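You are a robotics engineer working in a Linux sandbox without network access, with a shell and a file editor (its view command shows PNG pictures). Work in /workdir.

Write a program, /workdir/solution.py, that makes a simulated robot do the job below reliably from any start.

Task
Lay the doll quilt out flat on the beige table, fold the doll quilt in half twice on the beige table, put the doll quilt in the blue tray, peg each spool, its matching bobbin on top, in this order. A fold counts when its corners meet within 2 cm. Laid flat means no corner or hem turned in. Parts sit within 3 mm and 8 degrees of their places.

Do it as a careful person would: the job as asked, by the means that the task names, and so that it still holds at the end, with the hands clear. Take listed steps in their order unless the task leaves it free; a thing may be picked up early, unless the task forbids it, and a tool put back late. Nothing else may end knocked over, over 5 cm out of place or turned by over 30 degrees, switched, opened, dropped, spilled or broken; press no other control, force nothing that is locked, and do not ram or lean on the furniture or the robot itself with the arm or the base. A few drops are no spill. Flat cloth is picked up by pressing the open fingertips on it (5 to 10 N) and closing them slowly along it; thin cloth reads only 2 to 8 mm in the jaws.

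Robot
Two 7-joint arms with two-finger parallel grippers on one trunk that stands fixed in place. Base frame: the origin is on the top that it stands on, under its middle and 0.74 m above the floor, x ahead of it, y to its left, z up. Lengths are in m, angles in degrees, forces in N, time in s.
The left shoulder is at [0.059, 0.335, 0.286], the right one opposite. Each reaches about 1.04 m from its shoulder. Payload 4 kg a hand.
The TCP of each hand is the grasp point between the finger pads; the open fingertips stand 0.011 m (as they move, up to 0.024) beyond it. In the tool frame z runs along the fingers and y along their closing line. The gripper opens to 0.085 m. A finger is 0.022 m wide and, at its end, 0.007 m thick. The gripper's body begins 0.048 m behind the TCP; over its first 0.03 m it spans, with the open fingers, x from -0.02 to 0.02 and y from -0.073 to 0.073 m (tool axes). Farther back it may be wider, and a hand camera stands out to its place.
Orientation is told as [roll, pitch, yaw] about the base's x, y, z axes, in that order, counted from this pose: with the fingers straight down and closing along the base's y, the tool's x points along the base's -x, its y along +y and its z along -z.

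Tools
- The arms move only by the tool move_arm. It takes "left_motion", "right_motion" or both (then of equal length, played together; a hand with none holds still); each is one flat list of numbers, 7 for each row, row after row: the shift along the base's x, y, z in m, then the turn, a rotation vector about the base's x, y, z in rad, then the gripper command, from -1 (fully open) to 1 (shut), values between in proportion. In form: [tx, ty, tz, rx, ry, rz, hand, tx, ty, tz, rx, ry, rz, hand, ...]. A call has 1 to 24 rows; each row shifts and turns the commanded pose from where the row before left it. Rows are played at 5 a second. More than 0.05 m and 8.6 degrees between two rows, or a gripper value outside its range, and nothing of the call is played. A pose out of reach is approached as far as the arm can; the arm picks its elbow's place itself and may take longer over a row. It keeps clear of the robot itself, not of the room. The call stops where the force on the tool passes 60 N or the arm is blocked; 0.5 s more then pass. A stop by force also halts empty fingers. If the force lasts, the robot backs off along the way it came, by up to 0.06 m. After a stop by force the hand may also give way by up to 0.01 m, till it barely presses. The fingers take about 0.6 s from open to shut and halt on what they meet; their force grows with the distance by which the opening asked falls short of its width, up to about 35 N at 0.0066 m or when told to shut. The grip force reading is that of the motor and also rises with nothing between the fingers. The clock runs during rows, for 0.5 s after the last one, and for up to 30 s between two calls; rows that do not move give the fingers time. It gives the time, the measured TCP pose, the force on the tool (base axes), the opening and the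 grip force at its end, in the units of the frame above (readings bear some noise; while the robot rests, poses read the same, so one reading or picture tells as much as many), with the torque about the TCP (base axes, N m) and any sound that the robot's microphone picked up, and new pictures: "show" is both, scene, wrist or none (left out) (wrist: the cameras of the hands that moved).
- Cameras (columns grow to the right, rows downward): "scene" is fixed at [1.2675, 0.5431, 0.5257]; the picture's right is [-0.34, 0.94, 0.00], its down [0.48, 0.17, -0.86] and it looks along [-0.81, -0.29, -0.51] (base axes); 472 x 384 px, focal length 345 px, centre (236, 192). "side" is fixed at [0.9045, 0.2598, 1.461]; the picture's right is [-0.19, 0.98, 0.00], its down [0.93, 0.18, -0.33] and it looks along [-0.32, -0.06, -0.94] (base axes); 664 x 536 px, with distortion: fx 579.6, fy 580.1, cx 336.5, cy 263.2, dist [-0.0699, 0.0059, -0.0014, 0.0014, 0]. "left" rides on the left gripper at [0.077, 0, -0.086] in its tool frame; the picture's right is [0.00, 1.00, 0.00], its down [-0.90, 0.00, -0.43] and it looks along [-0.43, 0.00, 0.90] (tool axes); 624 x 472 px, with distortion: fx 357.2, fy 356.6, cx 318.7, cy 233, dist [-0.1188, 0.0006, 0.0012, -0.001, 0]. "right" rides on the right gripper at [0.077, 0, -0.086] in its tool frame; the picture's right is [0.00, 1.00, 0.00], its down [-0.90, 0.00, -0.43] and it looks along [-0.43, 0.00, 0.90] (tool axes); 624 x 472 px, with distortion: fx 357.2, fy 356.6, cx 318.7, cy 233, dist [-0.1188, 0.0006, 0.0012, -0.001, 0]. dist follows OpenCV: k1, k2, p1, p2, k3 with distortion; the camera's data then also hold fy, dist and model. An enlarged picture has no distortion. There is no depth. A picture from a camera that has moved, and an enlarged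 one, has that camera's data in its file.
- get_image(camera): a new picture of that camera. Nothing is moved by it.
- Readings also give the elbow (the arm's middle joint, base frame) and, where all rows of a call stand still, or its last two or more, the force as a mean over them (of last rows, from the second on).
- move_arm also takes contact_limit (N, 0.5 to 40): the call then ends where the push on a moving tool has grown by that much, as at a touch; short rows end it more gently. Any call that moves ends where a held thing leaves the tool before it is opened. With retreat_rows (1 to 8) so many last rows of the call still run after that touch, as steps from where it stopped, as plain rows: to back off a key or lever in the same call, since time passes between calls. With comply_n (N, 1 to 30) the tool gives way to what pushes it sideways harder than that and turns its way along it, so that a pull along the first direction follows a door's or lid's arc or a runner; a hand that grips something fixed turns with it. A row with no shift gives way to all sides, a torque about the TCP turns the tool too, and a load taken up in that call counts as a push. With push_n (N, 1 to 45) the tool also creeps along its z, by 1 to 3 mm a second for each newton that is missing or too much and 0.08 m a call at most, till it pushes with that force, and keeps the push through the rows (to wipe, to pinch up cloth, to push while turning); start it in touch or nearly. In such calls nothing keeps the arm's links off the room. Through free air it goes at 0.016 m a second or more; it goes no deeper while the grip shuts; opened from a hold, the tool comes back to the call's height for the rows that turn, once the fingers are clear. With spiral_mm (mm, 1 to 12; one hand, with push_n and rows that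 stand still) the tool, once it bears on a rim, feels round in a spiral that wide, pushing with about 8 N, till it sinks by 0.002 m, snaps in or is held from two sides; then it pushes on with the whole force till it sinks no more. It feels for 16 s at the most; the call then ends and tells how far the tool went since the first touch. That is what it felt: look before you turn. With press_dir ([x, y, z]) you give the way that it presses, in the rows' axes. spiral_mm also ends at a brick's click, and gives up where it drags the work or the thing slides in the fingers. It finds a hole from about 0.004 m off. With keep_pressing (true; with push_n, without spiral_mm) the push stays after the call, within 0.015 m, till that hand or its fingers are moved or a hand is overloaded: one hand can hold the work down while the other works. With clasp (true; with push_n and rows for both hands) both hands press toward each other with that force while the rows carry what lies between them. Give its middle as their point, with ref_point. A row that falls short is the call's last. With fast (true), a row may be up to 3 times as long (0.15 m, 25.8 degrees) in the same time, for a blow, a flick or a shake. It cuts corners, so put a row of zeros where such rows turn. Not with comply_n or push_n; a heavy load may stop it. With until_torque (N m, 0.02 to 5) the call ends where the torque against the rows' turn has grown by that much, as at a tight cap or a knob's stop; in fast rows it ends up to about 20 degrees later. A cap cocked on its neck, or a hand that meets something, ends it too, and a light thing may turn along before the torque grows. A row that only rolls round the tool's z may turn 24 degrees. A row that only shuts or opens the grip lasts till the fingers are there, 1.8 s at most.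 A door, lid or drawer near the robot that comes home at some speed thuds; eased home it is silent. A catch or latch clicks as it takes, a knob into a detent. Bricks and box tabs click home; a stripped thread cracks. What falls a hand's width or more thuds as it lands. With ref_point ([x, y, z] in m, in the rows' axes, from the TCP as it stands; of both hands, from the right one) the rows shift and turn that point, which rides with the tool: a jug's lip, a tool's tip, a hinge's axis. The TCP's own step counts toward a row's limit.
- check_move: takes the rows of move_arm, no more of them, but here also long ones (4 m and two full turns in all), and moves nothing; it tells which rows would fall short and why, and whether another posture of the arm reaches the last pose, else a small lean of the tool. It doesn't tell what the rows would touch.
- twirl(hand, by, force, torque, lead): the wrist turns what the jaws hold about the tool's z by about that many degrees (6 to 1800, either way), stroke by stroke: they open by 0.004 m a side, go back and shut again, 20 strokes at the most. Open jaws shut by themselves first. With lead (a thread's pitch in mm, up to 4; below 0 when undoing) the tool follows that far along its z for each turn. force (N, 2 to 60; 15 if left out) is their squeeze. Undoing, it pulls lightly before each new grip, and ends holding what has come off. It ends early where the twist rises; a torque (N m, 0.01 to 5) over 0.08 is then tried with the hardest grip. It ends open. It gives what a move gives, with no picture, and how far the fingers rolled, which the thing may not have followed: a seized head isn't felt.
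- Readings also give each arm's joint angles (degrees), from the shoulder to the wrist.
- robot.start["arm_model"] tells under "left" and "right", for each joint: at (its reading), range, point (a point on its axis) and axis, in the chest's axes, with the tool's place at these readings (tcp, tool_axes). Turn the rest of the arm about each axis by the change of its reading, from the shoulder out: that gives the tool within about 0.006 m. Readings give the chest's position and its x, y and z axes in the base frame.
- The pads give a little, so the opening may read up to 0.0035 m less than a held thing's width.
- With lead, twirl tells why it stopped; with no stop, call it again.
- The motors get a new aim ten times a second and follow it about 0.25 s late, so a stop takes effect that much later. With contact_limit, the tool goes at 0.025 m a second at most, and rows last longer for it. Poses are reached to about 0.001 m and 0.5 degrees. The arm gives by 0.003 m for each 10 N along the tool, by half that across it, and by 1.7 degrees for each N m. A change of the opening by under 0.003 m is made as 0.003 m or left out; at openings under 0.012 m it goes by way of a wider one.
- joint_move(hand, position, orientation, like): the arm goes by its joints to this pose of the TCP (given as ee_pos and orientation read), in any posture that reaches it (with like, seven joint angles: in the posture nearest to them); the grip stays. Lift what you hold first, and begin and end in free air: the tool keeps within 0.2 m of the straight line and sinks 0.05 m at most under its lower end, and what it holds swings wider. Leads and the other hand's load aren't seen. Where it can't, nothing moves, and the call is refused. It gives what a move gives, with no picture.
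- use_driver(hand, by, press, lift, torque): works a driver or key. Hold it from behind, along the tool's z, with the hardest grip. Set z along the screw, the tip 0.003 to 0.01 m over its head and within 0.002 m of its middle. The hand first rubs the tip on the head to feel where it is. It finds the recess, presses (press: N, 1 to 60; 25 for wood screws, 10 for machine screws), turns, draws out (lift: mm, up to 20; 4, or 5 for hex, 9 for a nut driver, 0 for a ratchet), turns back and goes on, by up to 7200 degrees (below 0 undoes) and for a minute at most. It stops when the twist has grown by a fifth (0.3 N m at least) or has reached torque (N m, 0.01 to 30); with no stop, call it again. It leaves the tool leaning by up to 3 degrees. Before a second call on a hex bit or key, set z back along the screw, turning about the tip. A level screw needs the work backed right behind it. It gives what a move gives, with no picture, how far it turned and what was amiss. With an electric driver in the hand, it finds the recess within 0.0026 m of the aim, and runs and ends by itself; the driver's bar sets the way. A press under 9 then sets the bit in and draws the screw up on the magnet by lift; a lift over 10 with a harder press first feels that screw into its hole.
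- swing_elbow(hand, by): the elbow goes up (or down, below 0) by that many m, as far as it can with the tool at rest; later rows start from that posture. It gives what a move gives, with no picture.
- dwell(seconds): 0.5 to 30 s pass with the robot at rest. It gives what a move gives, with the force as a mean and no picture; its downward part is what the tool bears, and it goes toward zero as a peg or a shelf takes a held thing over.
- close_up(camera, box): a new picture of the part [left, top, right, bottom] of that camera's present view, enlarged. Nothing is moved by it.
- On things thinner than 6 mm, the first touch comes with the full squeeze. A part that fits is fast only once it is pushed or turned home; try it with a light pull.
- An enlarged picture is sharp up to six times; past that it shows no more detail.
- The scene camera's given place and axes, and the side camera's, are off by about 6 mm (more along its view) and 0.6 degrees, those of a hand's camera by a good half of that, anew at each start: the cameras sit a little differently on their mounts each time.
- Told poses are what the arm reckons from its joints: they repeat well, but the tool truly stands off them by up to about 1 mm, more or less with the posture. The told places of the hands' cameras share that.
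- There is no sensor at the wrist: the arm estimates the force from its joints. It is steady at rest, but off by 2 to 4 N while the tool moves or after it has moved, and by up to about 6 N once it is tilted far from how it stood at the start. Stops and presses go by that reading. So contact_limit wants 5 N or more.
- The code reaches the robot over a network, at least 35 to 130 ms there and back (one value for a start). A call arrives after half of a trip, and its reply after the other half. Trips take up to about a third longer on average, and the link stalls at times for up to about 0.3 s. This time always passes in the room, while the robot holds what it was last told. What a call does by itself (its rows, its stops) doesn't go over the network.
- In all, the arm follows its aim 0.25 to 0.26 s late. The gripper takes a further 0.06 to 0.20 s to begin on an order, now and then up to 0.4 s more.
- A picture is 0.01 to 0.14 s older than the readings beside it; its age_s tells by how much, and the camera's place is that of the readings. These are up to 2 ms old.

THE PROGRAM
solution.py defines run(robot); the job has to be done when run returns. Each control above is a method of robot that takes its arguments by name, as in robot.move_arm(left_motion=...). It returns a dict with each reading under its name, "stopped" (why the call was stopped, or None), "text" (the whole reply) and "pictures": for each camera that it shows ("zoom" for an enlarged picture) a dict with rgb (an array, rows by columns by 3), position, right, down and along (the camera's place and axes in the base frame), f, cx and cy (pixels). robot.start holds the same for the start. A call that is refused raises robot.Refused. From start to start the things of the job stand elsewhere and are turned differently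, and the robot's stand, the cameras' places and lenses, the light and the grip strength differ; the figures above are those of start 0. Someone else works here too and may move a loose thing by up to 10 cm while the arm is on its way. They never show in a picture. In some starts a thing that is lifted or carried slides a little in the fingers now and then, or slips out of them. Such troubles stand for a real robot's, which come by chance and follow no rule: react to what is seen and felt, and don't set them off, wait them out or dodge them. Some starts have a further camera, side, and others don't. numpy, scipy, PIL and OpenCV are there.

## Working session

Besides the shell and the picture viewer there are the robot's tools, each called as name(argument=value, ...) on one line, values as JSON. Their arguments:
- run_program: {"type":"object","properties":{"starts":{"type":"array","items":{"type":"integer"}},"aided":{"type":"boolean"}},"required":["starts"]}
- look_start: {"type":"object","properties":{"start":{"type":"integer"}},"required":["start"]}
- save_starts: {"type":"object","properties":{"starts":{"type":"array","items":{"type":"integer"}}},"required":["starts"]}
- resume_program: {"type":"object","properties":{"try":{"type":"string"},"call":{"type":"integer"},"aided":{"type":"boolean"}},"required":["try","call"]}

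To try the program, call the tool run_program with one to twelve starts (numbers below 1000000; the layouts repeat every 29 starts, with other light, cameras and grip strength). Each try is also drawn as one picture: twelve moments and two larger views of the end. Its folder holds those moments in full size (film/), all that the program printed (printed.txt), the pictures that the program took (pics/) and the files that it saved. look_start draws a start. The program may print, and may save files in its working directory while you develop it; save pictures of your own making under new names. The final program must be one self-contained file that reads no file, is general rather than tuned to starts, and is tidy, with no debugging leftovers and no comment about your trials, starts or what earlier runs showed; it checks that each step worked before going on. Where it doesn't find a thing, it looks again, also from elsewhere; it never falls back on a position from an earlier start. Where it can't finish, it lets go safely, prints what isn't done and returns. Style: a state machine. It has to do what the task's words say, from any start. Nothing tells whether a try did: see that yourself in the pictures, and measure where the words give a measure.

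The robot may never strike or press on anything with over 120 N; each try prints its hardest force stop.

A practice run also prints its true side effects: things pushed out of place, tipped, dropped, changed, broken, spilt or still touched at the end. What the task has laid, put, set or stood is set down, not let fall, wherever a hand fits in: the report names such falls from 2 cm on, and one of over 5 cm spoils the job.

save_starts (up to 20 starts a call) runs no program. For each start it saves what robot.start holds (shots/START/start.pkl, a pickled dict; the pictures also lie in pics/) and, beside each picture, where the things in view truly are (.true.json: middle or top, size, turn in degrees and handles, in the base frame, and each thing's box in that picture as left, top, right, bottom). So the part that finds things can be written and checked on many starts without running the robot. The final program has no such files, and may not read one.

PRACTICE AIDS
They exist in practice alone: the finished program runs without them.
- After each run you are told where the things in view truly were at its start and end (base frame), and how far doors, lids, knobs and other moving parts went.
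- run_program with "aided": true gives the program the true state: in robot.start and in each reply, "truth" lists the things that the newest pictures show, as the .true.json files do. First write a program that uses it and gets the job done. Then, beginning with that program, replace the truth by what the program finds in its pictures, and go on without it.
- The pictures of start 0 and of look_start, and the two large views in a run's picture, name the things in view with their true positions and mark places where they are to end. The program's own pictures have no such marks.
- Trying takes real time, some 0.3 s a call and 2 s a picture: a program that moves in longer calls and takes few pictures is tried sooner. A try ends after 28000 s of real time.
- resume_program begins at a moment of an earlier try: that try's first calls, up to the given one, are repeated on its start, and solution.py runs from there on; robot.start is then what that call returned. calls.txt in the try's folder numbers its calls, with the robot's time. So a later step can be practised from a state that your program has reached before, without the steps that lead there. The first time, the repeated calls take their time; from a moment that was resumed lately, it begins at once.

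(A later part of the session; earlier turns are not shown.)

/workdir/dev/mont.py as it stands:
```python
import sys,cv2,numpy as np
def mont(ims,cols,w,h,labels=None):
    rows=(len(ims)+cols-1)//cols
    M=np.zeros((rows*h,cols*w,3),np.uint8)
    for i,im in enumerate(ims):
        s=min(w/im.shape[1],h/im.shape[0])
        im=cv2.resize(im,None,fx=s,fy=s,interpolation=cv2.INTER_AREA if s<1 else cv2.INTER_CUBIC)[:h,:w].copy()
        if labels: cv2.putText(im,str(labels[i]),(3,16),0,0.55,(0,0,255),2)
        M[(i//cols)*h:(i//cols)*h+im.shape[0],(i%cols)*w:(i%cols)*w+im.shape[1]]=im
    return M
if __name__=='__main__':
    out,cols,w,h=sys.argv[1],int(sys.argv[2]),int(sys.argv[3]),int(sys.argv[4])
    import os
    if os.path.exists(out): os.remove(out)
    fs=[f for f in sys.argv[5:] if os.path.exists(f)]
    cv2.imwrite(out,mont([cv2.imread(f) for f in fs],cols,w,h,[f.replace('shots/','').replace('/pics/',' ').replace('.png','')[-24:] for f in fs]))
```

```bash
cd /workdir; cat src/d_parts.py dev/dbg.py dev/r_peg.py dev/build.sh dev/ld.py
```

```text
# ---------------------------------------------------------------------------- the table's things

class Scene:
    """Where the rigid things were last seen."""

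    def __init__(self):
        self.tray = self.stand = self.board = None
        self.parts = {}
        self.heap = np.zeros((0, 2))

    def note_stand(self, stand):
        """Keeps the stand's direction, and so the order of its pegs, as it was."""
        if stand is not None:
            if self.stand is not None and abs(wrap(stand.angle - self.stand.angle)) > 90:
                stand.angle += 180
            self.stand = stand

    def obstacles(self, without=None):
        """Points on everything that a hand has to keep clear of."""
        points = [part.body() for key, part in self.parts.items() if key != without]
        for rect, top in ((self.stand, STAND_TOP), (self.tray, TRAY_RIM)):
            if rect is not None:
                points.append([at(xy, top) for xy in rect.grid(0.006)])
        if self.board is not None:
            rim = Rect(self.board.centre, self.board.angle, np.add(BOARD_SIZE, 0.012))
            points.append([at(xy, BOARD_TOP - 0.002) for xy in rim.grid(0.006)])
        if self.stand is not None:
            points += [[at(xy, z) for z in np.arange(PEG_TOP + 0.004, 0, -0.005)] for xy in peg_places(self.stand)]
        points.append([at(xy, z) for xy in self.heap for z in (0.02, 0.04)])
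        return np.vstack([np.reshape(p, (-1, 3)) for p in points])


@dataclass
class Hold:
    """A part in the left hand: its top's middle in the tool frame, and the lean that keeps it upright."""
    kind: str
    colour: str
    offset: np.ndarray
    lean: float

    def tcp(self, top, yaw):
        return top - tool_axes(yaw, leaning(yaw, self.lean)) @ self.offset


class PartHandler:
    """Picks, sets down and pegs spools and bobbins with the left hand, the one that reaches them."""

    HAND = "left"
    CARRY_HEIGHT = 0.145
    JAW_ROOM = 0.016

    def __init__(self, arms, eyes, scene):
        self.arms, self.eyes, self.scene = arms, eyes, scene

    def choose_pose(self, tcp_for, gap, poses, without=None):
        """Of (yaw, lean) pairs, the one in reach that best keeps clear of other things."""
        points = self.scene.obstacles(without)
        points = points[np.linalg.norm(points[:, :2] - tcp_for(*poses[0])[:2], axis=1) < 0.25]
        ranked = []
        for yaw, lean in poses:
            p, tilt = tcp_for(yaw, lean), leaning(yaw, lean)
            if all(in_reach(self.HAND, q, yaw, tilt) for q in (p, at(p, self.CARRY_HEIGHT))):
                room = clearance(p, tool_axes(yaw, tilt), gap, points)
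                effort = abs(lean) + 0.1 * abs(wrap(yaw - easy_yaw(self.HAND, p)))
                ranked.append((effort - 6000 * min(room, 0.003) - 2000 * min(room, 0.009), yaw, lean, room))
        if not ranked:
            raise Mishap("out of reach")
        log('pose', np.round(min(ranked), 3))  #DBG
        return min(ranked)[1:3]

    def yaws(self, xy):
        return easy_yaw(self.HAND, xy) + np.arange(-120, 121, 10)

    def locate(self, key):
        """Finds a part afresh from two sides, which also gives its height."""
        part = self.scene.parts.pop(key)
        sideways = across(along(easy_yaw(self.HAND, part.top)))
        sightings = []
        for side in (-1, 1):
            view = self.eyes.look_down(self.HAND, part.top[:2] + side * 0.045 * sideways, 0.25)
            seen = [p for p in find_parts(view, part.top, 0.14)
                    if p.kind == part.kind and p.colour in (part.colour, None)]
            if seen:
                part = min(seen, key=lambda p: (p.colour is None) * 0.03 + (not p.upright) * 0.01 + norm(p.top - part.top))
                part.colour = key[0]
                sightings.append((view, part))
        self.scene.note_stand(find_stand(view, view.origin, 0.2))
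        if len(sightings) < 2:
            raise Mishap("the %s %s isn't where it was" % key)
        top, miss = triangulate([(view, p.top) for view, p in sightings])
        log('locate', key, top.round(4), round(miss, 4), [p.lies_along for _, p in sightings], true_top(key))  #DBG
        askew = [p for _, p in sightings if not p.upright]
        if askew:
            part = Part(part.kind, part.colour, at(top, askew[0].top[2]), askew[0].lies_along)
        elif miss < 0.002 and -0.004 < top[2] - HEIGHT[part.kind] < STAND_TOP + 0.004:
            part.top = top
        else:
            raise Mishap("the %s %s moved" % key)
        self.scene.parts[key] = part
        return part

    @staticmethod
    def grasp_point(part, yaw, lean):
        """The TCP that puts the pads on a part's middle, the fingertips just off what it stands on."""
        axes = tool_axes(yaw, leaning(yaw, lean))
        lowest = axes @ [-0.011 * (1 if lean >= 0 else -1), 0, tip_reach(0.03)]
        ground = max(part.top[2] - HEIGHT[part.kind], 0.0) if part.upright else 0.0
        if part.kind == "spool" and part.upright:
            return at(part.top, ground + 0.028) - 0.005 * axes[:, 2]
        inset = 0.011 * (1 - abs(lean) / 50) * (1 if lean >= 0 else -1)
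        return at(part.top[:2] + inset * along(yaw), ground + 0.0015) - lowest

    def pick(self, key, poses=None):
        """Takes a part up to carrying height."""
        arms, hand = self.arms, self.HAND
        part = self.locate(key)
        gap = 2 * RADIUS[part.kind] + self.JAW_ROOM
        if poses is None:
            yaws = self.yaws(part.top) if part.upright or part.kind == "bobbin" else part.lies_along + np.array([0, 180])
            poses = [(yaw, lean) for yaw in yaws for lean in range(0, 46, 5)]
        yaw, lean = self.choose_pose(lambda *pose: self.grasp_point(part, *pose), gap, poses, key)
        p = self.grasp_point(part, yaw, lean)
        arms.travel(hand, at(p, part.top[2] + 0.045), yaw, leaning(yaw, lean), self.CARRY_HEIGHT, gap=gap)
        view = self.eyes.look(hand)
        if part.upright:
            seen = find_upright(view, part.kind, part.top, 0.015, part.top[2])
            log('pregrasp', [(s.top - part.top).round(4) for s in seen])  #DBG
            if not seen or norm(seen[0].top - part.top) > 0.006:
                raise Mishap("the %s %s isn't under the hand" % key)
            part.top = seen[0].top
            p = self.grasp_point(part, yaw, lean)
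        arms.go(hand, dict(p=at(p, part.top[2] + 0.03), yaw=yaw, tilt=leaning(yaw, lean)))
        if arms.go(hand, dict(p=p), step=0.005, contact_limit=6):
            log('touched', arms.pos(hand) - p)  #DBG
            if arms.pos(hand)[2] > p[2] + 0.004:
                raise Mishap("a finger came down on something beside the %s %s" % key)
            arms.go(hand, dict(p=arms.pos(hand) + [0, 0, 0.003]))
        arms.set_gap([hand], 0.0)
        offset = arms.axes(hand).T @ (part.top - arms.pos(hand))
        hold = Hold(part.kind, part.colour, offset * [1, 0, 1], lean)
        log('closed', arms.gap(hand), (arms.pos(hand) - p).round(4), offset.round(4))  #DBG
        del self.scene.parts[key]
        self.check_grip(hold)
        arms.go(hand, dict(p=at(arms.pos(hand), self.CARRY_HEIGHT)), step=0.03)
        self.check_grip(hold)
        return hold, part

    def check_grip(self, hold):
        if self.arms.gap(self.HAND) < HEIGHT["bobbin"] - 0.004:
            raise Mishap("the %s %s isn't in the hand" % (hold.colour, hold.kind))

    def see_hold(self, view, hold):
        """Measures where the part sits in the fingers; tells whether it shows upright there."""
        top = view.tcp + view.tool @ hold.offset
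        seen = find_upright(view, hold.kind, top, 0.012, top[2])
        if not seen:
            return False
        top, radius, _ = trace_rim(view, seen[0].top, RADIUS[hold.kind])
        drop = (view.origin[2] - top[2]) * (RADIUS[hold.kind] / radius - 1)
        log('hold', (view.tool.T @ (top - view.tcp) - hold.offset).round(4), round(drop, 4), round(_, 2))  #DBG
        if abs(drop) > 0.003:
            top = view.slide(top, top[2] - drop)
        hold.offset = view.tool.T @ (top - view.tcp)
        return True

    def let_go(self, width):
        self.arms.set_gap([self.HAND], width + self.JAW_ROOM)
        self.arms.go(self.HAND, dict(p=at(self.arms.pos(self.HAND), self.CARRY_HEIGHT)), step=0.03)

    def lower(self, z):
        """Sinks till the hand or what it holds touches, then takes the push off again."""
        touched = self.arms.go(self.HAND, dict(p=at(self.arms.pos(self.HAND), z)), step=0.005, contact_limit=6)
        if "left the tool" in (self.arms.read["stopped"] or ""):
            raise Mishap("the part slipped out")
        return touched

    def free_spot(self, spots):
        """The first of these spots that has a hand's room round it, else the roomiest."""
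        points = self.scene.obstacles()[:, :2]
        return max(spots, key=lambda xy: min(np.linalg.norm(points - xy, axis=1).min(), 0.075))

    def set_down(self, hold, xy, height=None, yaws=None):
        """Stands the held part on the table; height is that of its top there."""
        top = at(xy, HEIGHT[hold.kind] if height is None else height)
        gap = 2 * RADIUS[hold.kind] + self.JAW_ROOM
        poses = [(yaw, hold.lean) for yaw in (self.yaws(xy) if yaws is None else yaws)]
        yaw, _ = self.choose_pose(lambda yaw, _: hold.tcp(top, yaw), gap, poses)
        p = hold.tcp(top, yaw)
        self.arms.travel(self.HAND, p + [0, 0, 0.022], yaw, leaning(yaw, hold.lean), self.CARRY_HEIGHT)
        self.lower(p[2] - 0.008)
        self.let_go(2 * RADIUS[hold.kind])
        self.scene.parts[hold.colour, hold.kind] = Part(hold.kind, hold.colour, top)

    def sight_peg(self, hold, index, yaw):
        """Holds the part above a peg so that the camera sees both; gives the peg's place."""
        arms, hand = self.arms, self.HAND
        axes = tool_axes(yaw, leaning(yaw, hold.lean))
        sight = axes @ Rotation.from_euler("y", -min(hold.lean + 4, 18), degrees=True).apply([0, 0, 1])
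        z = hold.tcp(at((0, 0), PEG_TOP + HEIGHT[hold.kind] + 0.016), yaw)[2]
        for _ in range(3):
            place = peg_places(self.scene.stand)[index]
            camera = axes @ CAMERA_IN_TOOL
            p = at(place, PEG_TOP) - sight * (z + camera[2] - PEG_TOP) / -sight[2] - camera
            arms.travel(hand, p, yaw, leaning(yaw, hold.lean), z)
            self.check_grip(hold)
            view = self.eyes.look(hand)
            if hold.kind == "spool":
                tip = find_peg_tip(view, place)
            else:
                tip, radius, share = trace_rim(view, at(place, STAND_TOP + HEIGHT["spool"]), RADIUS["spool"])
                log('spool rim', tip.round(4), radius, share)  #DBG
                tip = tip[:2] if share > 0.7 and abs(radius / RADIUS["spool"] - 1) < 0.08 else None
            if tip is not None:
                return view, tip
            arms.go(hand, dict(p=at(arms.pos(hand), 0.22), tilt=leaning(yaw, hold.lean)))
            self.scene.note_stand(find_stand(self.eyes.look(hand), place, 0.2))
        raise Mishap("the peg doesn't show")

    def peg(self, hold, index):
        """Threads the held part onto a peg and lets go once it is all the way down."""
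        arms, hand = self.arms, self.HAND
        seat = STAND_TOP + HEIGHT["spool"] + (HEIGHT["bobbin"] if hold.kind == "bobbin" else 0.0)
        place = peg_places(self.scene.stand)[index]
        points = Part("spool", "", at(peg_places(self.scene.stand)[1 - index], PEG_TOP)).body()
        yaws = [y for y in self.yaws(place) if in_reach(hand, hold.tcp(at(place, 0.15), y), y, leaning(y, hold.lean))]
        if not yaws:
            raise Mishap("the peg is out of reach")
        yaw = max(yaws, key=lambda y: -abs(wrap(y - easy_yaw(hand, place))) + 8000 * min(0.015, clearance(
            hold.tcp(at(place, seat), y), tool_axes(y, leaning(y, hold.lean)), 2 * RADIUS[hold.kind] + self.JAW_ROOM, points)))
        for nudge in ((0, 0), (0, 0), (1, 0), (-1, 0), (0, 1), (0, -1)):
            view, tip = self.sight_peg(hold, index, yaw)
            if not self.see_hold(view, hold):
                return False
            aim = tip + 0.0018 * (nudge[0] * along(yaw) + nudge[1] * across(along(yaw)))
            over = hold.tcp(at(aim, PEG_TOP + HEIGHT[hold.kind] + 0.005), yaw)
            pose = dict(yaw=yaw, tilt=leaning(yaw, hold.lean))
            arms.go(hand, dict(p=over + [0, 0, 0.008], **pose), step=0.03)
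            arms.go(hand, dict(p=over, **pose))
            log('over', (arms.pos(hand) - over).round(4), np.round(arms.pose(hand)[3:] - [yaw, *pose['tilt']], 2), true_over(self, hold))  #DBG
            down = hold.tcp(at(aim, seat), yaw)
            touched = self.lower(down[2] - 0.006)
            short = arms.pos(hand)[2] - down[2]
            log('pegged', hold.kind, touched, round(short, 4), arms.read['left_ft_force'])  #DBG
            if short < 0.005:
                self.let_go(2 * RADIUS[hold.kind])
                return True
            arms.go(hand, dict(p=at(arms.pos(hand), over[2] + 0.01)), step=0.02)
        return False


import pickle, time, traceback
_LOG = open('log.txt', 'w'); _S = dict(n=0, truth=None, t=0, t0=time.time(), hard=0)
def log(*a): print('%6.1f' % _S['t'], *a, file=_LOG, flush=True)
def keep(view, hand):
    _S['n'] += 1; name = 'v%03d_%s' % (_S['n'], hand)
    pic = dict(view.picture); ok, png = cv2.imencode('.png', pic.pop('rgb')[..., ::-1]); open(name + '.png', 'wb').write(png.tobytes())
    pickle.dump((pic, view.tcp, view.tool, view.gap, view.mount, view.cast, _S['truth']), open(name + '.pkl', 'wb'))
    log('   pic', name)
def T(name):
    return (_S.get('all') or {}).get(name)
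def true_top(key):
    t = T(key[0] + (' quilting spool' if key[1] == 'spool' else ' bobbin'))
    return t and (t['centre'][:2], t['foot_top_z'], t['tilt'])
def true_over(self, hold):
    if not _S.get('all'): return None
    self.arms.robot.get_image(camera='left')
    s = T('peg stand'); t = true_top((hold.colour, hold.kind))
    pegs = peg_places(Rect(np.array(s['centre'][:2]), s['yaw'], STAND_SIZE))
    return min((np.round((np.array(t[0]) - p) * 1000, 1) for p in pegs), key=norm), t[1:]
class Spy:
    def __init__(s, robot):
        s._r = robot; s.start = robot.start; s.Refused = robot.Refused; s.seen(robot.start); _S['calls'] = 0; _S['robot'] = s
    def seen(s, r):
        _S['t'] = r.get('time_s', _S['t'])
        if r.get('truth'):
            _S['truth'] = r['truth']; _S.setdefault('all', {}).update({t['name']: t for t in r['truth']})
    def __getattr__(s, name):
        def call(**k):
            r = getattr(s._r, name)(**k); s.seen(r); _S['calls'] += 1
            if r.get('stopped') and 'as much as was asked' not in r['stopped']: log('   STOP', r['stopped'][:150])
            return r
        return call

def run(robot):
    robot = Spy(robot)
    arms = Arms(robot); eyes = Eyes(arms); scene = Scene(); ph = PartHandler(arms, eyes, scene)
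    def survey():
        scene.parts = {}
        for u, v in ((0.66, -0.27), (0.50, -0.2)):
            view = eyes.look_down('left', U * u + V * v, 0.44, -135)
            if u > 0.6:
                scene.note_stand(find_stand(view, view.origin)); scene.board = find_board(view, view.origin)
            for p in find_parts(view, view.origin, 0.32):
                k = (p.colour, p.kind)
                if p.colour and k not in done and (k not in scene.parts or (p.upright and not scene.parts[k].upright)): scene.parts[k] = p
        log(scene.parts)
    done = []
    survey()
    for i, colour in enumerate(('orange', 'teal')):
        for kind in ('spool', 'bobbin'):
            for attempt in range(2):
                try:
                    if not scene.parts[colour, kind].upright: break
                    hold, part = ph.pick((colour, kind))
                    if ph.peg(hold, i): done.append((colour, kind)); break
                    ph.set_down(hold, ph.free_spot([U * u + V * -0.2 for u in (0.5, 0.4, 0.3)]))
                except (Mishap, KeyError) as e:
                    log('MISHAP', e); arms.go('left', dict(p=at(arms.pos('left'), 0.15))); survey()
    eyes.look_down('left', scene.stand.centre + 0.06 * across(along(scene.stand.angle)), 0.25)
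    log('DONE', done)
#!/bin/bash
# build.sh [harness]  -> solution.py ; "final" strips the debug lines
cd /workdir
if [ "$1" = final ]; then cat src/*.py | grep -v '#DBG' > solution.py
else cat src/*.py dev/dbg.py dev/$1.py > solution.py; fi
python3 -m py_compile solution.py && python3 -m pyflakes solution.py 2>/dev/null | head
import pickle,glob,sys,time
def log(*a): pass
def keep(*a): pass
for f in sorted(glob.glob('/workdir/src/*.py')): exec(compile(open(f).read(),f,'exec'))
def load(f):
    f=f.replace('.png','.pkl'); p,tcp,tool,gap,mount,cast,T=pickle.load(open(f,'rb')); p['rgb']=cv2.imread(f.replace('.pkl','.png'))[...,::-1]
    return View(p,tcp,tool,gap,mount,cast),{t['name']:t for t in T or []}
sys.path.insert(0,'/workdir/dev')
from mont import mont
```

```bash
cd /workdir; cat dev/lib0.py dev/lib1.py; cat dev/t_cl.py; cat dev/e13.py; cat dev/mont.py
```

```text
import numpy as np, cv2, time, pickle
from scipy.spatial.transform import Rotation as Rot
DOWN=np.diag([-1.,1.,-1.])
def orient(yaw,lean=0.,roll=0.):
    # lean>0: fingers tip toward the camera's side, so the camera comes over the tips
    return Rot.from_euler('z',yaw,degrees=True).as_matrix()@Rot.from_euler('yx',[lean,roll],degrees=True).as_matrix()@DOWN
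def gcmd(w): return float(np.clip(1-2*w/0.085,-1,1))
BASE={'left':np.array([0.06,0.33]),'right':np.array([0.06,-0.33])}
LOG=open('log.txt','w')
def log(*a): print(*a,file=LOG,flush=True)
class Bot:
    def __init__(s,robot):
        s.r=robot; s.last=robot.start; s.grip={h:(-1. if robot.start[h+'_finger_gap']>0.08 else 1. if robot.start[h+'_finger_gap']<0.012 else gcmd(robot.start[h+'_finger_gap'])) for h in('left','right')}; s.t0=time.time(); s.n=0
    def pos(s,h): return np.array(s.last[h+'_ee_pos'])
    def rot(s,h): return Rot.from_euler('xyz',s.last[h+'_orientation'],degrees=True).as_matrix()@DOWN
    def rep(s,tag,hs=('left','right')):
        l=s.last
        log(f"[{tag}] t={l['time_s']:.1f} real={time.time()-s.t0:.0f} stop={str(l['stopped'])[:70]}")
        for h in hs: log('    ',h,l[h+'_ee_pos'],l[h+'_orientation'],'F',l[h+'_ft_force'],'gap',l[h+'_finger_gap'],l[h+'_finger_force'],l[h+'_joint angles'])
        for t in l.get('truth') or []:
            if isinstance(t,dict) and t['name']=='doll quilt': log('     Q',t.get('own_corners'),t.get('lies_open'),t.get('top_z'))
    def raw(s,rows,**k):
        n=len(next(iter(rows.values())))
        for i in range(0,n,24):
            s.last=s.r.move_arm(**{h+'_motion':[float(x) for x in np.array(r[i:i+24]).ravel()] for h,r in rows.items()},**k)
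            for h,r in rows.items(): s.grip[h]=float(r[i:i+24][-1][6])
            if s.last['stopped']: break
        return s.last
    def path(s,ways,step=0.04,**k):
        # ways: {hand:[(pos,R or None,grip or None[,turn]),...]}
        cur={h:(s.pos(h),s.rot(h),s.grip[h]) for h in ways}; rows={h:[] for h in ways}
        for i in range(len(next(iter(ways.values())))):
            seg={};n=1
            for h in ways:
                w=ways[h][i];p0,R0,g0=cur[h]
                p=p0 if w[0] is None else np.array(w[0],float);R=R0 if w[1] is None else w[1];g=g0 if w[2] is None else w[2]
                rv=Rot.from_matrix(R@R0.T).as_rotvec()
                n=max(n,int(np.ceil(np.linalg.norm(p-p0)/step-1e-6)),int(np.ceil(np.linalg.norm(rv)/np.radians(8.4))))
                seg[h]=(p-p0,rv,g);cur[h]=(p,R,g)
            for h in ways:
                d,rv,g=seg[h]
                rows[h]+=[[*(d/n),*(rv/n),g]]*n
        return s.raw(rows,**k)
    def go(s,h,p=None,R=None,g=None,step=0.04,**k): return s.path({h:[(p,R,g)]},step,**k)
    def yaw(s,h):
        y=s.rot(h)[:,1]; return np.degrees(np.arctan2(-y[0],y[1]))
    def fly(s,h,p,yaw,lean=0,g=None):
        p0=s.pos(h);p=np.array(p,float);y0=s.yaw(h)
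        az=lambda q:np.degrees(np.arctan2(*(q[:2]-BASE[h])[::-1]))
        sg=-1 if h=='left' else 1
        j7=s.last[h+'_joint angles'][6]
        d=(yaw-y0+180)%360-180
        d=min((d,d+360,d-360),key=lambda d:abs(j7+sg*(d-(az(p)-az(p0)))))
        z=s.rot(h)[:,2]; l0=np.degrees(np.arcsin(-(z[0]*np.cos(np.radians(y0))+z[1]*np.sin(np.radians(y0)))))
        n=int(max(np.linalg.norm(p-p0)/0.048,np.hypot(d,lean-l0)/8.2))+1
        return s.path({h:[(p0+(p-p0)*t,orient(y0+d*t,l0+(lean-l0)*t),g) for t in np.linspace(0,1,n+1)[1:]]},0.05)
    def pic(s,cam,box=None,tag=None):
        r=s.r.get_image(camera=cam) if box is None else s.r.close_up(camera=cam,box=box)
        s.last=r if 'left_ee_pos' in r else s.last
        if tag:
            p=r['pictures']['zoom' if box else cam]; cv2.imwrite(f'v_{tag}.png',p['rgb'][...,::-1]); pickle.dump((p,r.get('truth'),{k:v for k,v in s.last.items() if k not in('pictures','text')}),open(f'v_{tag}.pkl','wb'))
        return r
def truth(r,name):
    T=r.get('truth')
    if isinstance(T,dict): T=T.get('things')
    for t in T or []:
        if t['name']==name: return t
IDS={(0.4548, 0.5577, 0.2797): 0, (0.4599, 0.618, 0.3071): 1, (0.4303, 0.5805, 0.3442): 2, (0.4497, 0.5043, 0.3022): 3, (0.4461, 0.4802, 0.3335): 4, (0.5015, 0.5656, 0.2689): 5, (0.4216, 0.4398, 0.2623): 6, (0.386, 0.4956, 0.3276): 7, (0.4432, 0.5073, 0.3465): 8, (0.3969, 0.4578, 0.3099): 9, (0.4316, 0.6051, 0.2877): 10, (0.3569, 0.5156, 0.354): 11, (0.3632, 0.5564, 0.3558): 12, (0.4021, 0.487, 0.2978): 13, (0.4739, 0.5787, 0.2799): 14, (0.4178, 0.4671, 0.3539): 15, (0.4455, 0.6061, 0.2631): 16, (0.4716, 0.5288, 0.2488): 17, (0.4661, 0.5905, 0.2528): 18, (0.4838, 0.5521, 0.3075): 19, (0.4976, 0.5326, 0.2793): 20, (0.3921, 0.4519, 0.351): 21, (0.4062, 0.5198, 0.3236): 22, (0.4607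, 0.5301, 0.293): 23, (0.4315, 0.4691, 0.3479): 24, (0.4086, 0.4493, 0.2733): 25, (0.3676, 0.5165, 0.3422): 26, (0.3503, 0.5204, 0.3448): 27, (0.4158, 0.4696, 0.2796): 28, (0.4948, 0.5153, 0.2771): 29, (0.4484, 0.4867, 0.3361): 30, (0.4388, 0.4713, 0.2825): 31}
def start_id(robot): return IDS.get(tuple(robot.start['left_ee_pos']),-1)
SHOULDER={'left':np.array([0.06,0.33,0.286]),'right':np.array([0.06,-0.33,0.286])}
def unit(v): v=np.asarray(v,float); return v/max(np.linalg.norm(v),1e-9)
def ang(v): return float(np.degrees(np.arctan2(v[1],v[0])))
def dirn(a): return np.array([np.cos(np.radians(a)),np.sin(np.radians(a))])
def wrap(a): return (a+180)%360-180
def at(p,z): return np.array([p[0],p[1],z])
def az(h,p): return ang(np.asarray(p)[:2]-SHOULDER[h][:2])
def needed_lean(h,p):
    r=np.linalg.norm(p[:2]-SHOULDER[h][:2])
    for lean in np.arange(0,75,1.):
        wr,wz=r-0.309*np.sin(np.radians(lean)),p[2]+0.309*np.cos(np.radians(lean))-0.286
        d=np.hypot(wr,wz)
        if d>0.705: continue
        fore=np.degrees(np.arctan2(wz,wr)-np.arccos(np.clip((d*d+0.314**2-0.421**2)/(2*d*0.314),-1,1)))
        if 90+fore-lean<104: return lean
    return 75.
def pose_rot(yaw,tilt):
    # tilt: 2-vector, degrees, way the fingers point off vertical
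    return Rot.from_rotvec(np.radians([tilt[1],-tilt[0],0])).as_matrix()@orient(yaw)
class Bot2(Bot):
    def state(s,h):
        R=s.rot(h);z=R[:,2];p=s.pos(h)
        tilt=unit(z[:2])*np.degrees(np.arccos(np.clip(-z[2],-1,1)))
        y=(Rot.from_rotvec(np.radians([tilt[1],-tilt[0],0])).as_matrix().T@R)[:,1]
        yaw=ang([y[1],-y[0]]); guess=az(h,p)+180+s.last[h+'_joint angles'][6]*(-1 if h=='left' else 1)
        return np.array([*p,guess+wrap(yaw-guess),*tilt])
    def move(s,ways,step=0.045,**k):
        # ways: {hand:[dict(p,yaw,tilt,gap)]}
        cur={h:s.state(h) for h in ways}; rows={h:[] for h in ways}; grip={h:s.grip[h] for h in ways}; Rc={h:s.rot(h) for h in ways}
        for i in range(len(next(iter(ways.values())))):
            goal={};n=1
            for h in ways:
                w=ways[h][i];p=np.array(w.get('p',cur[h][:3]),float);mid=az(h,p)+180
                yaw=mid+wrap(w['yaw']-mid) if 'yaw' in w else cur[h][3]
                tilt=w['tilt'] if 'tilt' in w else needed_lean(h,p)*dirn(az(h,p))
                goal[h]=np.array([*p,yaw,*tilt]);d=goal[h]-cur[h]
                if 'gap' in w: grip[h]=gcmd(w['gap'])
                n=max(n,int(np.ceil(np.linalg.norm(d[:3])/step-1e-6)),int(np.ceil(np.hypot(d[3],np.linalg.norm(d[4:]))*1.08/8.4)))
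            for h in ways:
                for t in np.linspace(0,1,n+1)[1:]:
                    q=cur[h]+(goal[h]-cur[h])*t;R=pose_rot(q[3],q[4:]);rv=Rot.from_matrix(R@Rc[h].T).as_rotvec();Rc[h]=R
                    rows[h].append([*((goal[h]-cur[h])[:3]/n),*rv,grip[h]])
                cur[h]=goal[h]
        return s.raw(rows,**k)
    def mv(s,h,*ws,**k): return s.move({h:list(ws)},**k)
    def Q(s):
        q=truth(s.last,'doll quilt')
        for c in('scene','side'):
            if q is None: q=truth(s.r.get_image(camera=c),'doll quilt')
        return np.array(q['own_corners']),np.array(q['centre'])
def easy_yaw(h,p,yaw):
    mid=az(h,p)+180
    return yaw if abs(wrap(yaw-mid))<=90 else yaw+180
def pinch(b,h,g,yaw,w=0.06,n=5,shift=(0,0),f=7):
    b.mv(h,dict(p=at(g,0.07),yaw=yaw,gap=w),dict(p=at(g,0.033)))
    b.mv(h,dict(p=at(g,0.005)),step=0.005,contact_limit=6); b.rep('touch',[h])
    b.raw({h:[[shift[0]/(n-1),shift[1]/(n-1),0,0,0,0,x] for x in np.linspace(b.grip[h],1,n)[1:]]+[[0,0,0,0,0,0,1]]},push_n=f); b.rep('closed',[h])
def look(b,h,c,yaw,tag,z=0.3):
    d=dirn(yaw)
    b.mv(h,dict(p=at(c+d*0.10,z),yaw=yaw,tilt=-25*d,gap=0.085)); b.pic(h,tag=tag)
def pair(b,W,step=0.035,**k):
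    b.move({'left':[w[0] for w in W],'right':[w[1] for w in W]},step=step,**k)
def release(b,hs,gap=0.06,z=0.12):
    b.move({h:[dict(gap=gap),dict(),dict(),dict(),dict(p=at(b.pos(h),z))] for h in hs}); b.rep('released')
HS=('left','right')
def spread(b,hs,out,w=0.06,f=5,n=4,extra=0.0):
    b.move({h:[dict(p=at(b.pos(h),0.015))] for h in hs},step=0.005,contact_limit=5)
    b.raw({h:[[*(out[h]*(w/2+extra)/n),0,0,0,0,x] for x in np.linspace(1,gcmd(w),n+1)[1:]] for h in hs},push_n=f); b.rep('spread')
    b.move({h:[dict(p=at(b.pos(h),0.12))] for h in hs})
def pinch2(b,G,Y,shift,w=0.05,n=4,f=7):
    b.move({h:[dict(p=at(G[h],0.10),yaw=Y[h],gap=w),dict(p=at(G[h],0.031))] for h in G})
    b.move({h:[dict(p=at(G[h],0.005))] for h in G},step=0.005,contact_limit=6); b.rep('touch')
    b.raw({h:[[*(shift[h]/n),0,0,0,0,x] for x in np.linspace(b.grip[h],1,n+1)[1:]]+[[0,0,0,0,0,0,1]] for h in G},push_n=f); b.rep('closed')
exec(open('dev/ld.py').read())
def old(f):
    p,T,l=pickle.load(open(f,'rb')); h=min(HANDS,key=lambda h:norm(np.array(l[h+'_ee_pos'])-p['position']))
    R=Rotation.from_euler('xyz',l[h+'_orientation'],degrees=True).as_matrix()@tool_axes(0)
    v=View(p,np.array(l[h+'_ee_pos']),R,l[h+'_finger_gap'],np.zeros(3),None)
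    if v.gap>0.084: v.mount=fit_mount(v)
    return v,{t['name']:t for t in T or []}
if __name__=='__main__':
    ims=[]
    for f in ['runs/013_start5/v_2.pkl','runs/012_start5/v_2.pkl','runs/020_start23/v_a.pkl','runs/006_start3/v_2.pkl']:
        v,T=old(f); c=np.array(T['doll quilt']['centre'][:2]); P=v.plan(c,0.24,0.003,0.001)
        h,s,val=hsv(cv2.GaussianBlur(P.rgb,(0,0),1))
        ims.append(P.rgb[::-1,:,::-1].clip(0,255).astype(np.uint8)*P.seen[::-1,:,None])
        ims.append(cv2.applyColorMap((np.clip((wrap(h)+25)/35,0,1)*255*(s>0.3)).astype(np.uint8),cv2.COLORMAP_JET)[::-1])
        d=np.linalg.norm(chroma(cv2.GaussianBlur(P.rgb,(0,0),1))-chroma(TABLE_RGB),axis=-1)
        ims.append(cv2.applyColorMap((np.clip(d/0.1,0,1)*255).astype(np.uint8),cv2.COLORMAP_JET)[::-1])
    cv2.imwrite('view/a.png',mont([ims[i] for i in (0,3,6,9,1,4,7,10,2,5,8,11)],4,420,420))
U,V=dirn(45),dirn(135)
def cam_at(b,h,c,z,yaw,lean=25.5):
    R=pose_rot(yaw,-lean*dirn(yaw)); p=at(c,z)-R@np.array([0.077,0,-0.086])
    b.mv(h,dict(p=p,yaw=yaw,tilt=-lean*dirn(yaw),gap=0.085))
def run(robot):
    b=Bot2(robot)
    T={t['name']:t for t in robot.start['truth']}
    cam_at(b,'left',U*0.66-V*0.25,0.44,-135); b.pic('left',tag='a'); b.rep('a',['left'])
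    cam_at(b,'left',U*0.40-V*0.2,0.44,-135); b.pic('left',tag='b'); b.rep('b',['left'])
    c=np.array(T['peg stand']['centre'][:2]); y=az('left',c)+180
    cam_at(b,'left',c+dirn(y)*0.03,0.27,y); b.pic('left',tag='c'); b.pic('left',box=[212,80,412,230],tag='d'); b.rep('c',['left'])
    cam_at(b,'left',c-dirn(y)*0.09,0.25,y,0); b.pic('left',tag='e'); b.rep('e',['left'])
    for i,n in enumerate(('teal quilting spool','teal bobbin','orange quilting spool','orange bobbin')):
        c=np.array(T[n]['centre'][:2]); y=az('left',c)+180
        l=max(25.5,needed_lean('left',at(c,0.14)))
        cam_at(b,'left',c,0.25,y,l); b.pic('left',tag='p%d'%i); b.rep(n,['left'])
import sys,cv2,numpy as np
def mont(ims,cols,w,h,labels=None):
    rows=(len(ims)+cols-1)//cols
    M=np.zeros((rows*h,cols*w,3),np.uint8)
    for i,im in enumerate(ims):
        s=min(w/im.shape[1],h/im.shape[0])
        im=cv2.resize(im,None,fx=s,fy=s,interpolation=cv2.INTER_AREA if s<1 else cv2.INTER_CUBIC)[:h,:w].copy()
        if labels: cv2.putText(im,str(labels[i]),(3,16),0,0.55,(0,0,255),2)
        M[(i//cols)*h:(i//cols)*h+im.shape[0],(i%cols)*w:(i%cols)*w+im.shape[1]]=im
    return M
if __name__=='__main__':
    out,cols,w,h=sys.argv[1],int(sys.argv[2]),int(sys.argv[3]),int(sys.argv[4])
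    import os
    if os.path.exists(out): os.remove(out)
    fs=[f for f in sys.argv[5:] if os.path.exists(f)]
    cv2.imwrite(out,mont([cv2.imread(f) for f in fs],cols,w,h,[f.replace('shots/','').replace('/pics/',' ').replace('.png','')[-24:] for f in fs]))
```

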